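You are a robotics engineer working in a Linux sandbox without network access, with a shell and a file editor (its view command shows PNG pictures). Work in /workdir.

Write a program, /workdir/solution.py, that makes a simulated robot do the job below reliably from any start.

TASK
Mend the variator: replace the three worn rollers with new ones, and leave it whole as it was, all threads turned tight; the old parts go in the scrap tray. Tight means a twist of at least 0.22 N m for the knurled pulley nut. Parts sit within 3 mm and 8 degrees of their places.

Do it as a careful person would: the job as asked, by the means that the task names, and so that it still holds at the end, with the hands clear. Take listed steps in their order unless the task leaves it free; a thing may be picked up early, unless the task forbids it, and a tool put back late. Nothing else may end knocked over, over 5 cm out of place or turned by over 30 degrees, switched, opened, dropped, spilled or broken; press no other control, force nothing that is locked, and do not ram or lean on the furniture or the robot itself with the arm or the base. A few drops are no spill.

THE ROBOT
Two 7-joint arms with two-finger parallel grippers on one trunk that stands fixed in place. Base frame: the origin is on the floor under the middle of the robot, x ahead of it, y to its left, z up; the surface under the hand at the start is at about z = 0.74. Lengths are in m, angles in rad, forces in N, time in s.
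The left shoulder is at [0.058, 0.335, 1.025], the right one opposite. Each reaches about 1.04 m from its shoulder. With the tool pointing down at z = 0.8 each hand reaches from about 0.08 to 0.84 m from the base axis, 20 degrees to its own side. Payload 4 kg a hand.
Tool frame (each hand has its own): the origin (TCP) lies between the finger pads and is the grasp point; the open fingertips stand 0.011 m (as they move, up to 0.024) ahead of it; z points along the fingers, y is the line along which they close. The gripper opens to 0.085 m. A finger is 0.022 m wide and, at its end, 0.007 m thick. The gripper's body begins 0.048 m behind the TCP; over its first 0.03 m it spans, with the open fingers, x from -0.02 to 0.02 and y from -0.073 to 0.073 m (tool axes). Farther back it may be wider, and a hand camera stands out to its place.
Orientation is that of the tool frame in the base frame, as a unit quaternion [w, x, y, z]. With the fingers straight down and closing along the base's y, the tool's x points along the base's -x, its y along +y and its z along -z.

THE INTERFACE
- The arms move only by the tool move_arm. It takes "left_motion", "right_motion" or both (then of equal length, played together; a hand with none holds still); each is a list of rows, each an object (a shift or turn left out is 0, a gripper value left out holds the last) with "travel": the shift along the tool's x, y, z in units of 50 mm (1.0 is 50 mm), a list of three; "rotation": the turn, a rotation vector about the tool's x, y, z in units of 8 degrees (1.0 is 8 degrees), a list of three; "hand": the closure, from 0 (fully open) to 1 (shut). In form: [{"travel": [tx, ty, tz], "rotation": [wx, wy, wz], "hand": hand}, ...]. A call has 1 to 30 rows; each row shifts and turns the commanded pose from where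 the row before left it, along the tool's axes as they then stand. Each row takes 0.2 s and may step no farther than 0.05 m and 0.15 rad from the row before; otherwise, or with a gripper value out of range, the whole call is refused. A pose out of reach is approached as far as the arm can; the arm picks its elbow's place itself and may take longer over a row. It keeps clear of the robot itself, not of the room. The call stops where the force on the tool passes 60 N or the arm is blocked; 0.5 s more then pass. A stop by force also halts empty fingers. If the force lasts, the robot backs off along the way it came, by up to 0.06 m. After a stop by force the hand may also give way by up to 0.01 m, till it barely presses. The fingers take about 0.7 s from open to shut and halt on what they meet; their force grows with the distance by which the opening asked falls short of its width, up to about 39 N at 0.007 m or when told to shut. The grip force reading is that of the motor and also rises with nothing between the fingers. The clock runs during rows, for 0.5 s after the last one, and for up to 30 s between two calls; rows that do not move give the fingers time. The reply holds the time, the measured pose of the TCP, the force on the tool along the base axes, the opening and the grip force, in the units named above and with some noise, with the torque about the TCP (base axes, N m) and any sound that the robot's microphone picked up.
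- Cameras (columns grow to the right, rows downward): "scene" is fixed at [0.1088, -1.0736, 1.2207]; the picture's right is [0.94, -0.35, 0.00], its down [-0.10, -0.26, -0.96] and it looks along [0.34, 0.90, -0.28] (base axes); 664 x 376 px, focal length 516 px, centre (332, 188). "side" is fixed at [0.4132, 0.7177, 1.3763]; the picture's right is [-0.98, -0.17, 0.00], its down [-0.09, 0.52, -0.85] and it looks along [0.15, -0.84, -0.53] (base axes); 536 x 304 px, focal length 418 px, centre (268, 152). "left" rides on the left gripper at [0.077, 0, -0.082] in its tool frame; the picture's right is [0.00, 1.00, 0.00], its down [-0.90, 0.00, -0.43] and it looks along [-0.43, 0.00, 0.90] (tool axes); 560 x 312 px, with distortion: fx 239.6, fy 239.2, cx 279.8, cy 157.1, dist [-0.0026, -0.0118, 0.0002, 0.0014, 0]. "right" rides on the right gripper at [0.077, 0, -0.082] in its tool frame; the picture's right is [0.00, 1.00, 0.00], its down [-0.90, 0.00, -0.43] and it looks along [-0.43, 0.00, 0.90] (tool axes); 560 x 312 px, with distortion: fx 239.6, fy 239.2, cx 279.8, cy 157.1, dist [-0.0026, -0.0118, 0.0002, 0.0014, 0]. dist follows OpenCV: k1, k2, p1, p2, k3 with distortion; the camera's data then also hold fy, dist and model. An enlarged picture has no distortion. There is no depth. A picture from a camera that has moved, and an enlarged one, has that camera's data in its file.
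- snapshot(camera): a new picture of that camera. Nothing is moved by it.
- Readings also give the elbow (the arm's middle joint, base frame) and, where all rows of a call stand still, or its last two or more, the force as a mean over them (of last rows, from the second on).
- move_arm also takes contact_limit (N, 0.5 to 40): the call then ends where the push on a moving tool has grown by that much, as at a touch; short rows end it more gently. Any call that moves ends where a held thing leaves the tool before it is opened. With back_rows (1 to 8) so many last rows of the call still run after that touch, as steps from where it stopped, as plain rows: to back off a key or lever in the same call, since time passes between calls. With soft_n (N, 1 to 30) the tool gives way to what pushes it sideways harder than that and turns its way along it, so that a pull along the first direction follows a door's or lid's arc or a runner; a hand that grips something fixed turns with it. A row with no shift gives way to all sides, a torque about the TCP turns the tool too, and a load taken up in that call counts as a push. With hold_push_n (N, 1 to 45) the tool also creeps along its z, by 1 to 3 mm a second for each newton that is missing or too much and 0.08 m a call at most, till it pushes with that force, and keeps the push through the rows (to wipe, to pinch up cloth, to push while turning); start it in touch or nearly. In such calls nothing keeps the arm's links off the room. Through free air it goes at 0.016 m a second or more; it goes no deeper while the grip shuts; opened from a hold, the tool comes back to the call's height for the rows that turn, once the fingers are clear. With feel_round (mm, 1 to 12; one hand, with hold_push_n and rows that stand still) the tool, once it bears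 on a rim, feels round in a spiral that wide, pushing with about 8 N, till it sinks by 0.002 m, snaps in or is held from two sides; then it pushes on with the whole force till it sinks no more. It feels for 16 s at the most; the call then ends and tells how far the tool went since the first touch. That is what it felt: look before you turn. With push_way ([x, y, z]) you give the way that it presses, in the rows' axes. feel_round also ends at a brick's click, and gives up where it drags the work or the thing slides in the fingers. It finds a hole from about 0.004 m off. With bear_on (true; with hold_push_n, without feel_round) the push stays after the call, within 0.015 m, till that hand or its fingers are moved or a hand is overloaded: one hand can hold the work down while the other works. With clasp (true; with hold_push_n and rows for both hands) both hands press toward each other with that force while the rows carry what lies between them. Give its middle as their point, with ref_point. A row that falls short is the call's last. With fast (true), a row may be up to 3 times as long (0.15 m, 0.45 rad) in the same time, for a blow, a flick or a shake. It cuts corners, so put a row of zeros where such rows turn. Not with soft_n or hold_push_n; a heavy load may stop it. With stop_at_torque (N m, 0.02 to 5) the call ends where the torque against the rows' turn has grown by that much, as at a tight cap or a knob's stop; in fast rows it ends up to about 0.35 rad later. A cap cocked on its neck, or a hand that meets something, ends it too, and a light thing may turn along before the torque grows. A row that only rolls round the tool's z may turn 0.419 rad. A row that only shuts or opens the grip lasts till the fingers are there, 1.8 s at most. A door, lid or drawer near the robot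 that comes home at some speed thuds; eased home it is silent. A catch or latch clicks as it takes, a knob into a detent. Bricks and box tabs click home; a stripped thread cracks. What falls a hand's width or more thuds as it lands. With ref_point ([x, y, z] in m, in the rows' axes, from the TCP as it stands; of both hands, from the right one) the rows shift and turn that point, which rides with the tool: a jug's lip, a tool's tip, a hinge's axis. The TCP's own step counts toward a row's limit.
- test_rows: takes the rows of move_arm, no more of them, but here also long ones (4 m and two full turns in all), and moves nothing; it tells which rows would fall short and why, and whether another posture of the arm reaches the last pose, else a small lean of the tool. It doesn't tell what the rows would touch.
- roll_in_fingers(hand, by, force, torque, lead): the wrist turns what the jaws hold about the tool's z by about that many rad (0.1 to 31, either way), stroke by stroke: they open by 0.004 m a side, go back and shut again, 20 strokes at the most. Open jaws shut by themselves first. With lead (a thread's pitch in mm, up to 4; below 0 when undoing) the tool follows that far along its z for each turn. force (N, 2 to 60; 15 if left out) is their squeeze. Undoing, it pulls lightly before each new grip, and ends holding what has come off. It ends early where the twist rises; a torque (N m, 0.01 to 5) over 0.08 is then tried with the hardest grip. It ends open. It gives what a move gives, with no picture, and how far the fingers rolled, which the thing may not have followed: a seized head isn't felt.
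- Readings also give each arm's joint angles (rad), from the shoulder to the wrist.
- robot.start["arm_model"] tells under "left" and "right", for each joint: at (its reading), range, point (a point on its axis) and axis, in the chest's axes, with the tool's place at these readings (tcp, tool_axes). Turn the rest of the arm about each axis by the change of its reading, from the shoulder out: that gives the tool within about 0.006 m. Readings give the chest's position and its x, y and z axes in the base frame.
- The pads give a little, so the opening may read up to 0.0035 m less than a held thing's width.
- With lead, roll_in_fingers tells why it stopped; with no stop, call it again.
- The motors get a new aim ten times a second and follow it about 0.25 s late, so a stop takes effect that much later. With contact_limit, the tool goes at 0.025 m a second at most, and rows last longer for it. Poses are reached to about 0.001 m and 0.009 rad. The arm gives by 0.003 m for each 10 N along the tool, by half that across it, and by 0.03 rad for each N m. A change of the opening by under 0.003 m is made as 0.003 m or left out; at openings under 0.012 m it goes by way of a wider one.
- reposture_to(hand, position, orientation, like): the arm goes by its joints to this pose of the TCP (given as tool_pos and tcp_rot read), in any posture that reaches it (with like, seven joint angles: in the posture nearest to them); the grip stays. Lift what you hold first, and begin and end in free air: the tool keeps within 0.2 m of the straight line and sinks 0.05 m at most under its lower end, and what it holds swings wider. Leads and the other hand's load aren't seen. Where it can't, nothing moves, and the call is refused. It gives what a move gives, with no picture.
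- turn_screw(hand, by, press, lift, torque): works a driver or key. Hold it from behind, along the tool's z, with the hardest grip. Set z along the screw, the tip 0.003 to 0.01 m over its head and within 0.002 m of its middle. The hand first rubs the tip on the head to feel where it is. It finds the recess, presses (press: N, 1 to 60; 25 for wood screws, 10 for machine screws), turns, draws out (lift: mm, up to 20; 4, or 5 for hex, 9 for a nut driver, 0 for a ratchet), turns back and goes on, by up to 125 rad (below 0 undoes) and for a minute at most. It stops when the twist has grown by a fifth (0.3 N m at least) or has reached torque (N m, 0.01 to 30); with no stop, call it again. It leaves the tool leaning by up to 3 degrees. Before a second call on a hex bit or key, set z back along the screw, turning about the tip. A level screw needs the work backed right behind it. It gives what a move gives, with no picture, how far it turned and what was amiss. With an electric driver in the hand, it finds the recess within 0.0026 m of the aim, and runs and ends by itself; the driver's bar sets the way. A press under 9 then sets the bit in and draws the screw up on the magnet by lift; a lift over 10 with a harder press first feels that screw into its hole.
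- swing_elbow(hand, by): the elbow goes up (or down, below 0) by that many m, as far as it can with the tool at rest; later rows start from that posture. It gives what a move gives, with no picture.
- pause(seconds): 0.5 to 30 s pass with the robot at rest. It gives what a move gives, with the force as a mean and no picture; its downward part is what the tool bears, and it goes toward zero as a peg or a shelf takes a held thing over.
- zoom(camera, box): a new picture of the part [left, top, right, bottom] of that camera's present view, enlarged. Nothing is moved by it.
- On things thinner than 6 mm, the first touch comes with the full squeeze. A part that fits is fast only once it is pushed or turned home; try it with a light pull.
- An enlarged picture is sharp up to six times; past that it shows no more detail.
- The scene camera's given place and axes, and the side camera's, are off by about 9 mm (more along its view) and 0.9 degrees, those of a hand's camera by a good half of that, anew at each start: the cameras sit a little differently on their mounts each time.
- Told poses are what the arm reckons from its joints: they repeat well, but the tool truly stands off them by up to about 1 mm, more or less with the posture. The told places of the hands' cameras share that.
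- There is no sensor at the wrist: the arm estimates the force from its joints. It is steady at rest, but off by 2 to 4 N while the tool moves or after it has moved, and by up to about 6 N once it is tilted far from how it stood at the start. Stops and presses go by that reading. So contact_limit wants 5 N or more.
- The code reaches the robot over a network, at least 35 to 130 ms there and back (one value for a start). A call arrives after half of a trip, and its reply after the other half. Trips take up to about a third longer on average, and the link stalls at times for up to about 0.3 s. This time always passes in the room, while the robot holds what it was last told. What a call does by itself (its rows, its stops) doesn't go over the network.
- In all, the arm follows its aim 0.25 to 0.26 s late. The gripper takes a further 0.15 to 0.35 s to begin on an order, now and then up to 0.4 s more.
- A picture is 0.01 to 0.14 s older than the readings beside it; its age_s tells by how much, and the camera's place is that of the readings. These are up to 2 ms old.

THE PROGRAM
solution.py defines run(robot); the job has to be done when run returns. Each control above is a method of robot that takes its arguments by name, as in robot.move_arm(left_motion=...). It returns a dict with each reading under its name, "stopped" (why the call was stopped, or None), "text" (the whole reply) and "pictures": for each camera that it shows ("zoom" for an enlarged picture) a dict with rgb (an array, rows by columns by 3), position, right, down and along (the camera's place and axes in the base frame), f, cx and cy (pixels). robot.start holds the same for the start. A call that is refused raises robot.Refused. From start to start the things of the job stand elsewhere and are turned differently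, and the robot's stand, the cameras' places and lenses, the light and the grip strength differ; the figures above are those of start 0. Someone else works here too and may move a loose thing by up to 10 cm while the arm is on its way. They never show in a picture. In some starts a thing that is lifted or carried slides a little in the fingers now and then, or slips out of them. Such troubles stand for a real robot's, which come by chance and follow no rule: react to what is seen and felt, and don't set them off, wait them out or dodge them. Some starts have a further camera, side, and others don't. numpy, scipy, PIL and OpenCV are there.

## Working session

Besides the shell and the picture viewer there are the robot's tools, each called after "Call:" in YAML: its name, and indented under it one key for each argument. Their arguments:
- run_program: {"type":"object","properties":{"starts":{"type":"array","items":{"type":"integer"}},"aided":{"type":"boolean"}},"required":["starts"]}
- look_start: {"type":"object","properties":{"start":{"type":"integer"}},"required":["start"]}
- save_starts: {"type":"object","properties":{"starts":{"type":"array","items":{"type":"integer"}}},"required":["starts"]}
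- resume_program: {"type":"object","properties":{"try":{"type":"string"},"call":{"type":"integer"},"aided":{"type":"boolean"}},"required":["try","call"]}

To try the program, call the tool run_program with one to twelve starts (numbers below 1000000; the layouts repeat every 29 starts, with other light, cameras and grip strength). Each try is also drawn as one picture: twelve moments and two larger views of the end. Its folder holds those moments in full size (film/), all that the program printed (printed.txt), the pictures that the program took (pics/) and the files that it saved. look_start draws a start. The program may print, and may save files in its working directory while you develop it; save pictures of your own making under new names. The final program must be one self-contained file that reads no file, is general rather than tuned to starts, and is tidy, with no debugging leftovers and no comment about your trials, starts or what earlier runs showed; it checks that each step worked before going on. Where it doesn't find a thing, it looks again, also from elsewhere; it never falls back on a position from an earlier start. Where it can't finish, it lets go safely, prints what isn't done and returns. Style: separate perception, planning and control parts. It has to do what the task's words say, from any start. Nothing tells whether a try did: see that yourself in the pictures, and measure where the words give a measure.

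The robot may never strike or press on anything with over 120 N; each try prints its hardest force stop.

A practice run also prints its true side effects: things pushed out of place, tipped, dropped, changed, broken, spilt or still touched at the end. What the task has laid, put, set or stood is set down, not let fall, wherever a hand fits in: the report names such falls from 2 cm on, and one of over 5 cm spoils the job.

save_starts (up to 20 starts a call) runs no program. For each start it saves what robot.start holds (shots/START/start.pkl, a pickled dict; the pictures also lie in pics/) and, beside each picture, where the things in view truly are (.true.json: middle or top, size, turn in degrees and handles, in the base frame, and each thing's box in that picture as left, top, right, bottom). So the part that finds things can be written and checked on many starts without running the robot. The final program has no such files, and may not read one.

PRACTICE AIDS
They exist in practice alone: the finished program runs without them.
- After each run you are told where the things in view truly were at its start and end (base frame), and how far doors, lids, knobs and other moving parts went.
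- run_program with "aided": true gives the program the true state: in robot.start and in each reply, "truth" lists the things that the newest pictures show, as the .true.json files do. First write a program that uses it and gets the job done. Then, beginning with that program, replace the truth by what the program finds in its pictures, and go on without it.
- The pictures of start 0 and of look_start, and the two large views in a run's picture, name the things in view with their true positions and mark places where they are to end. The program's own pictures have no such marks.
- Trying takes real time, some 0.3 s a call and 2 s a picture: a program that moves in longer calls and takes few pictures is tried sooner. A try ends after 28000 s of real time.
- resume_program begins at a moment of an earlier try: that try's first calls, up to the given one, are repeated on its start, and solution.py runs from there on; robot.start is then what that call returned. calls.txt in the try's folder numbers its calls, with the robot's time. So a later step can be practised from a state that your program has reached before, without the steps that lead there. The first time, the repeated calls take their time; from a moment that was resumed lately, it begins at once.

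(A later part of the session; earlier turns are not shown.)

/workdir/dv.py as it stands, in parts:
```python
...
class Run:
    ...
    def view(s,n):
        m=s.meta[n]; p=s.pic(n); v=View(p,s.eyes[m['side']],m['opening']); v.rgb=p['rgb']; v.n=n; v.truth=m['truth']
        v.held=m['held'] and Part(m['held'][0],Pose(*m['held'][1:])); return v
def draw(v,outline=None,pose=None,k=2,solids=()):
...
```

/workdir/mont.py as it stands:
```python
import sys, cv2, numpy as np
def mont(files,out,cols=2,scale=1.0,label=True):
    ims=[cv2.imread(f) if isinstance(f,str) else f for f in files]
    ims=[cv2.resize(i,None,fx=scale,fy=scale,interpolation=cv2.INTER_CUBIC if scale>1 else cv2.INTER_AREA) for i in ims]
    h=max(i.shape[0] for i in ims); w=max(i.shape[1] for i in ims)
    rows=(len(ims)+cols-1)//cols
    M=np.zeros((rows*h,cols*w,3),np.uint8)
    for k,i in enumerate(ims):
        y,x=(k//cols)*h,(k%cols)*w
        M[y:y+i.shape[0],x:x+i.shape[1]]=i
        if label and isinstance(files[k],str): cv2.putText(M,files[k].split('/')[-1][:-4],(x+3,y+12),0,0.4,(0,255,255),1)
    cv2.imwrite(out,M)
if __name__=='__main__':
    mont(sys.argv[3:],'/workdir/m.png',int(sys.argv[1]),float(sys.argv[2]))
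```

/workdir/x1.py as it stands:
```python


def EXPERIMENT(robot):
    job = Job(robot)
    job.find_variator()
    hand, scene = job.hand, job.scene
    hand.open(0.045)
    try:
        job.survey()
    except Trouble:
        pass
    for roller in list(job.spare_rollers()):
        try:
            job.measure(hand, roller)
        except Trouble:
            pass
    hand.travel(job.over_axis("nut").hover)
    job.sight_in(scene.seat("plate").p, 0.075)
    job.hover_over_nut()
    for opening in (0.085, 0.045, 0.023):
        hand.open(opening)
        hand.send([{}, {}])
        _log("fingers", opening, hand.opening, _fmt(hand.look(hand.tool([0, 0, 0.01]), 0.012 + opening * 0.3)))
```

```bash
cd /workdir
for s in 1 2 6 9 12 14 17 19 22 23 27 28; do echo "== $s"; f=runs/012_start$s/log.txt; grep " calibrate \[" $f | sed 's/.*-> //' ; grep -E " locate " $f | sed 's/.*-> //' | cut -c1-130; grep -E "TROUBLE|>>" $f | cut -c1-250; done; grep -E "sight_var|travel" runs/012_start{9,14,28}/log.txt | cut -c16-230
```

```text
== 1
[P(0.6086,0.1097,0.7396|y-0.2), 0.8015] eye [-3.2865  0.4169 -7.9925] [-0.0017 -0.0089  0.005 ] TRUE err_mm [-1.4 -0.3 -0.4] yaw -90.0 tilt 0 (0.1s)
P(0.5203,0.0622,0.7511|y24.2 zaxis[0.912 0.41  0.   ]) TRUE err_mm [-1.7 -0.8  0.1] yaw -66.0 tilt 22 (0.0s)
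P(0.7237,0.1501,0.7511|y127.8 zaxis[-0.614  0.79   0.   ]) TRUE err_mm [-1.3 -0.9  0.1] yaw -142.0 tilt 0 (0.0s)
P(0.4634,-0.0793,0.7511|y9.3 zaxis[0.987 0.161 0.   ]) TRUE err_mm [-1.6 -0.3  0.1] yaw -81.0 tilt 0 (0.0s)
== 2
[P(0.6101,0.1088,0.7386|y-0.3), 0.8015] eye [ 1.4497 -0.6987 -0.5488] [ 0.0025 -0.0104  0.0122] TRUE err_mm [ 0.1 -1.2 -1.4] yaw -90.0 tilt 0 (0.1s)
P(0.4637,-0.0039,0.7501|y42.4 zaxis[0.739 0.674 0.   ]) TRUE err_mm [-0.3 -0.9 -0.9] yaw -47.0 tilt 0 (0.1s)
P(0.5186,0.1080,0.7501|y82.6 zaxis[0.13  0.992 0.   ]) TRUE err_mm [ 0.6 -1.  -1.9] yaw -7.0 tilt 57 (0.0s)
P(0.3995,-0.0595,0.7501|y-9.8 zaxis[ 0.985 -0.171  0.   ]) TRUE err_mm [-0.5 -0.5 -0.9] yaw 81.0 tilt 0 (0.0s)
== 6
[P(0.6611,0.1098,0.7398|y0.3), 0.8155] eye [  1.5752   3.211  -11.6799] [ 0.0052 -0.0018 -0.0003] TRUE err_mm [ 1.1 -0.2 -0.2] yaw -90.0 tilt 0 (0.1s)
P(0.5478,0.0632,0.7513|y167.3 zaxis[-0.976  0.22   0.   ]) TRUE err_mm [0.8 0.2 0.3] yaw 77.0 tilt 0 (0.0s)
P(0.7560,-0.2237,0.7513|y29.1 zaxis[0.874 0.487 0.   ]) TRUE err_mm [ 1.  -0.7  0.3] yaw 119.0 tilt 0 (0.0s)
P(0.5172,-0.1441,0.7513|y60.8 zaxis[0.488 0.873 0.   ]) TRUE err_mm [ 1.2 -0.1  0.3] yaw -29.0 tilt 0 (0.0s)
== 9
[P(0.6101,0.0600,0.7421|y-0.2), 0.2550] eye [-5.315  10.3165  7.8991] [0.0112 0.0132 0.0046] TRUE err_mm [ 0.1 -0.   2.1] yaw -90.0 tilt 0 (0.1s)
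  23.7 #13    !! TROUBLE calibrate the variator does not look as it should
== 12
[P(0.6091,0.0109,0.7389|y-0.1), 0.8282] eye [-3.5786  2.7578  4.4182] [ 0.008  -0.0029 -0.0015] TRUE err_mm [-0.9  0.9 -1.1] yaw -90.0 tilt 0 (0.1s)
P(0.4586,-0.1261,0.7504|y8.0 zaxis[0.99 0.14 0.  ]) TRUE err_mm [-1.4  0.9 -0.6] yaw -82.0 tilt 0 (0.0s)
P(0.3674,-0.1602,0.7504|y60.0 zaxis[0.5   0.866 0.   ]) TRUE err_mm [-0.6  0.8 -0.6] yaw 150.0 tilt 0 (0.0s)
P(0.4088,-0.1569,0.7504|y-6.6 zaxis[ 0.993 -0.115  0.   ]) TRUE err_mm [-1.2  1.1 -0.6] yaw -96.0 tilt 0 (0.1s)
== 14
  14.6 #8        >> move_arm ['left hand out of reach, approached as far as the arm can: row 17 (row 17: joint 1 at its end (1 is at the shoulder); short by 0.008 m and 0.105 rad)']
  14.6 #8      !! TROUBLE travel the left arm did not get there (out of reach)
== 17
[P(0.6599,0.1586,0.7403|y-0.0), 0.7712] eye [1.6568 0.1974 0.8205] [-0.0028 -0.0071  0.0033] TRUE err_mm [-0.1 -1.4  0.3] yaw -90.0 tilt 0 (0.1s)
P(0.5126,0.1957,0.7518|y9.2 zaxis[0.987 0.159 0.   ]) TRUE err_mm [-0.4 -1.3  0.8] yaw 99.0 tilt 0 (0.0s)
P(0.5335,-0.1513,0.7518|y122.5 zaxis[-0.537  0.843  0.   ]) TRUE err_mm [-0.5 -1.3  0.8] yaw 33.0 tilt 0 (0.0s)
P(0.6506,-0.1282,0.7518|y158.5 zaxis[-0.93   0.367  0.   ]) TRUE err_mm [-0.4 -1.2  0.8] yaw -112.0 tilt 0 (0.0s)
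== 19
[P(0.6611,0.2102,0.7395|y-0.2), 0.7530] eye [-0.9771  0.1775 -7.3423] [-0.0013 -0.0016 -0.0047] TRUE err_mm [ 1.1  0.2 -0.5] yaw -90.0 tilt 0 (0.1s)
P(0.7010,0.0977,0.7510|y62.7 zaxis[0.459 0.889 0.   ]) TRUE err_mm [ 1.  -0.3 -0. ] yaw -27.0 tilt 0 (0.1s)
P(0.5045,-0.0272,0.7510|y54.3 zaxis[0.584 0.812 0.   ]) TRUE err_mm [ 1.5 -0.2 -1. ] yaw -36.0 tilt 58 (0.0s)
P(0.5823,-0.1621,0.7510|y169.3 zaxis[-0.983  0.185  0.   ]) TRUE err_mm [ 1.3 -0.1 -0. ] yaw -100.0 tilt 0 (0.0s)
== 22
[P(0.6103,0.0591,0.7393|y-0.1), 0.8038] eye [3.8065 1.5077 4.8191] [0.0022 0.003  0.0075] TRUE err_mm [ 0.3 -0.9 -0.7] yaw -90.0 tilt 0 (0.1s)
P(0.5020,0.1594,0.7508|y-9.3 zaxis[ 0.987 -0.161  0.   ]) TRUE err_mm [ 1.  -1.6 -0.2] yaw 80.0 tilt 0 (0.0s)
P(0.7460,0.0723,0.7508|y73.0 zaxis[0.292 0.956 0.   ]) TRUE err_mm [ 0.  -1.7 -0.2] yaw 163.0 tilt 0 (0.0s)
P(0.4069,-0.1594,0.7483|y0.0) TRUE err_mm [-0.1 -0.4 -0.7] yaw 3.0 tilt 90 (0.0s)
== 23
[P(0.6583,-0.0401,0.7386|y0.2), 0.7707] eye [-0.9904  5.294  -2.2694] [0.0041 0.0012 0.0009] TRUE err_mm [-1.7 -0.1 -1.4] yaw -90.0 tilt 0 (0.1s)
P(0.7615,0.0486,0.7501|y2.3 zaxis[0.999 0.04  0.   ]) TRUE err_mm [-1.5 -0.4 -0.9] yaw -88.0 tilt 0 (0.0s)
P(0.7515,-0.1340,0.7501|y95.5 zaxis[-0.095  0.995  0.   ]) TRUE err_mm [-1.5  0.  -0.9] yaw 5.0 tilt 0 (0.0s)
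P(0.7875,-0.0413,0.7501|y115.4 zaxis[-0.428  0.904  0.   ]) TRUE err_mm [-1.5 -0.3 -0.9] yaw 25.0 tilt 0 (0.1s)
== 27
[P(0.6603,0.1597,0.7398|y-0.1), 0.7662] eye [ 1.8523 -3.1722  2.288 ] [ 0.0057 -0.0039  0.0022] TRUE err_mm [ 0.3 -0.3 -0.2] yaw -90.0 tilt 0 (0.1s)
P(0.4083,0.0925,0.7513|y-4.3 zaxis[ 0.997 -0.074  0.   ]) TRUE err_mm [0.3 0.5 0.3] yaw 86.0 tilt 0 (0.0s)
P(0.6431,0.0616,0.7513|y64.4 zaxis[0.432 0.902 0.   ]) TRUE err_mm [ 0.1 -0.4  0.3] yaw 155.0 tilt 0 (0.0s)
P(0.6262,-0.2088,0.7513|y96.0 zaxis[-0.104  0.995  0.   ]) TRUE err_mm [0.2 0.2 0.3] yaw 6.0 tilt 0 (0.0s)
== 28
[P(0.7126,0.1117,0.7404|y1.0), 0.1974] eye [-25.5073  11.2231  11.3506] [0.0043 0.0509 0.002 ] TRUE err_mm [2.6 1.7 0.4] yaw -90.0 tilt 0 (0.1s)
  23.6 #13    !! TROUBLE calibrate the variator does not look as it should
/log.txt:   3.7 #3     travel right P(0.4574,-0.4747,1.0248|y92.0) at P(0.4572,-0.4745,1.0250|y92.1 zaxis[-0.     0.003 -1.   ]) tw4.89/5.09 o0.0852 F[1.7, -2.1, -0.2] (0.0s)
/log.txt:   6.1 #4     travel left P(0.5503,0.0876,1.0095|y-142.3 zaxis[ 0.306 -0.154 -0.939]) at P(0.5502,0.0876,1.0094|y-142.2 zaxis[ 0.305 -0.157 -0.939]) tw1.28/1.10 o0.0852 F[0.8, 0.3, 0.5] (0.0s)
/log.txt:   6.1 #5     sight_variator V5 P(0.6154,0.0554,0.7400|y0.0) -> P(0.6017,0.0551,0.7429|y-0.3 zaxis[-0.003  0.007  1.   ]) agree 0.78 (0.2s)
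/log.txt:  10.3 #6     travel left P(0.5520,0.0865,1.0102|y-26.7 zaxis[ 0.306 -0.154 -0.939]) at P(0.5518,0.0864,1.0105|y-26.9 zaxis[ 0.308 -0.152 -0.939]) tw3.11/3.15 o0.0852 F[-1.1, 0.4, 1.2] (0.0s)
/log.txt:  10.3 #7     sight_variator V7 P(0.6017,0.0551,0.7400|y-0.3) -> P(0.6168,0.0557,0.7475|y0.1 zaxis[-0.006 -0.008  1.   ]) agree 0.85 (0.2s)
/log.txt:  15.2 #8     travel left P(0.6178,0.0285,0.9162|y90.3) at P(0.6176,0.0290,0.9158|y90.4 zaxis[ 0.003  0.    -1.   ]) tw5.01/5.22 o0.0852 F[-1.4, 0.2, 0.6] (0.0s)
/log.txt:  15.2 #9     sight_variator V9 P(0.6168,0.0557,0.7400|y0.1) -> P(0.6123,0.0722,0.7464|y-0.5 zaxis[-0.003  0.019  1.   ]) agree 0.29 (0.2s)
/log.txt:  19.4 #10    travel left P(0.5921,0.0672,0.9162|y-26.7) at P(0.5924,0.0671,0.9162|y-26.6 zaxis[ 0.002 -0.    -1.   ]) tw3.12/3.14 o0.0852 F[-0.5, 1.4, 0.7] (0.0s)
/log.txt:  19.4 #11    sight_variator V11 P(0.6123,0.0722,0.7400|y-0.5) -> P(0.6187,0.0456,0.7386|y0.3 zaxis[ 0.022 -0.015  1.   ]) agree 0.31 (0.2s)
/log.txt:  23.7 #12    travel left P(0.6383,0.0725,0.9162|y-143.6) at P(0.6380,0.0726,0.9157|y-143.7 zaxis[-0.008  0.004 -1.   ]) tw1.21/1.06 o0.0852 F[-1.5, 1.2, 1.3] (0.0s)
/log.txt:  23.7 #13    sight_variator V13 P(0.6187,0.0456,0.7400|y0.3) -> P(0.5976,0.0590,0.7439|y-0.5 zaxis[-0.04   0.031  0.999]) agree 0.28 (0.2s)
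4/log.txt:   3.6 #3     travel right P(0.4618,-0.4751,1.0249|y92.0) at P(0.4616,-0.4754,1.0254|y91.9 zaxis[-0.003 -0.    -1.   ]) tw5.14/5.08 o0.0852 F[0.7, 2.0, -0.6] (0.0s)
4/log.txt:   6.2 #4     travel left P(0.5955,0.1373,1.0095|y-135.0 zaxis[ 0.323 -0.114 -0.939]) at P(0.5952,0.1378,1.0100|y-135.2 zaxis[ 0.322 -0.116 -0.94 ]) tw1.79/1.10 o0.0852 F[-0.3, 0.3, 1.5] (0.0s)
4/log.txt:   6.2 #5     sight_variator V5 P(0.6637,0.1143,0.7400|y0.0) -> P(0.6682,0.1069,0.7392|y-0.3 zaxis[-0.01   0.001  1.   ]) agree 0.76 (0.2s)
4/log.txt:  10.3 #6     travel left P(0.5975,0.1376,1.0101|y-19.5 zaxis[ 0.323 -0.114 -0.939]) at P(0.5971,0.1379,1.0104|y-19.3 zaxis[ 0.328 -0.116 -0.938]) tw3.57/3.15 o0.0852 F[-0.3, 0.3, -0.3] (0.0s)
4/log.txt:  10.3 #7     sight_variator V7 P(0.6682,0.1069,0.7400|y-0.3) -> P(0.6621,0.1156,0.7371|y-0.1 zaxis[-0.    -0.005  1.   ]) agree 0.85 (0.2s)
4/log.txt:  14.6 #8      !! TROUBLE travel the left arm did not get there (out of reach)
4/log.txt:    hand.travel(pose)
4/log.txt:  File "solution.py", line 1172, in travel
8/log.txt:   3.5 #3     travel right P(0.4597,-0.4754,1.0248|y92.0) at P(0.4600,-0.4760,1.0246|y91.9 zaxis[-0.001  0.004 -1.   ]) tw5.02/5.09 o0.0852 F[1.3, 2.0, 0.0] (0.0s)
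8/log.txt:   6.1 #4     travel left P(0.6491,0.1274,1.0095|y-134.9 zaxis[ 0.324 -0.114 -0.939]) at P(0.6489,0.1269,1.0097|y-135.1 zaxis[ 0.324 -0.112 -0.939]) tw1.32/1.10 o0.0852 F[1.1, 0.2, -1.1] (0.0s)
8/log.txt:   6.1 #5     sight_variator V5 P(0.7174,0.1041,0.7400|y0.0) -> P(0.6913,0.1100,0.7444|y0.3 zaxis[-0.001 -0.003  1.   ]) agree 0.41 (0.1s)
8/log.txt:  10.3 #6     travel left P(0.6506,0.1271,1.0100|y-19.3 zaxis[ 0.324 -0.114 -0.939]) at P(0.6505,0.1278,1.0108|y-19.1 zaxis[ 0.324 -0.117 -0.939]) tw3.12/3.14 o0.0852 F[0.9, -0.8, -0.3] (0.0s)
8/log.txt:  10.3 #7     sight_variator V7 P(0.6913,0.1100,0.7400|y0.3) -> P(0.7196,0.1006,0.7551|y0.8 zaxis[ 0.011 -0.011  1.   ]) agree 0.24 (0.2s)
8/log.txt:  14.9 #8     travel left P(0.7100,0.0782,0.9169|y97.2 zaxis[ 0.131 -0.047 -0.99 ]) at P(0.7100,0.0782,0.9161|y97.3 zaxis[ 0.129 -0.047 -0.991]) tw5.04/5.22 o0.0852 F[-0.2, -0.1, 0.3] (0.0s)
8/log.txt:  14.9 #9     sight_variator V9 P(0.7196,0.1006,0.7400|y0.8) -> P(0.7107,0.1336,0.7460|y-4.0 zaxis[-0.011  0.005  1.   ]) agree 0.32 (0.2s)
8/log.txt:  19.2 #10    travel left P(0.6936,0.1094,0.9161|y-19.5) at P(0.6937,0.1091,0.9162|y-19.7 zaxis[ 0.     0.002 -1.   ]) tw3.10/3.14 o0.0852 F[0.3, -0.1, -0.2] (0.0s)
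8/log.txt:  19.2 #11    sight_variator V11 P(0.7107,0.1336,0.7400|y-4.0) -> P(0.7210,0.0873,0.7432|y-1.1 zaxis[-0.017  0.014  1.   ]) agree 0.34 (0.2s)
8/log.txt:  23.6 #12    travel left P(0.7257,0.1245,0.9168|y-136.3 zaxis[ 0.131 -0.047 -0.99 ]) at P(0.7264,0.1255,0.9165|y-136.1 zaxis[ 0.131 -0.048 -0.99 ]) tw1.15/1.06 o0.0852 F[-0.6, 0.5, 0.9] (0.0s)
8/log.txt:  23.6 #13    sight_variator V13 P(0.7210,0.0873,0.7400|y-1.1) -> P(0.6954,0.1129,0.7416|y0.8 zaxis[-0.045  0.024  0.999]) agree 0.27 (0.1s)
```

```bash
cd /workdir && ls && wc -l src/*.py && cat build.sh
```

```text
__pycache__
build.sh
c1.py
dv.py
e1.py
g1.py
g2.py
g3.py
geo.py
he0.npy
lib.py
m.png
m1.png
mont.py
pics
runs
shots
solution.py
src
start0
summ.py
t1.py
t2.py
t3.py
tp.py
x1.py
  253 src/a_geom.py
  580 src/b_percep.py
  272 src/c_plan.py
  120 src/d_control.py
  376 src/e_job.py
  162 src/z_dev.py
 1763 total
#!/bin/bash
cd /workdir
out=${2:-solution.py}
{ cat src/a_geom.py; echo; cat src/b_percep.py; echo; cat src/c_plan.py; echo; echo; cat src/d_control.py; echo; cat src/e_job.py; if [ "$1" = dev ]; then echo; echo; cat src/z_dev.py; fi; } > $out
python3 -m py_compile $out
```

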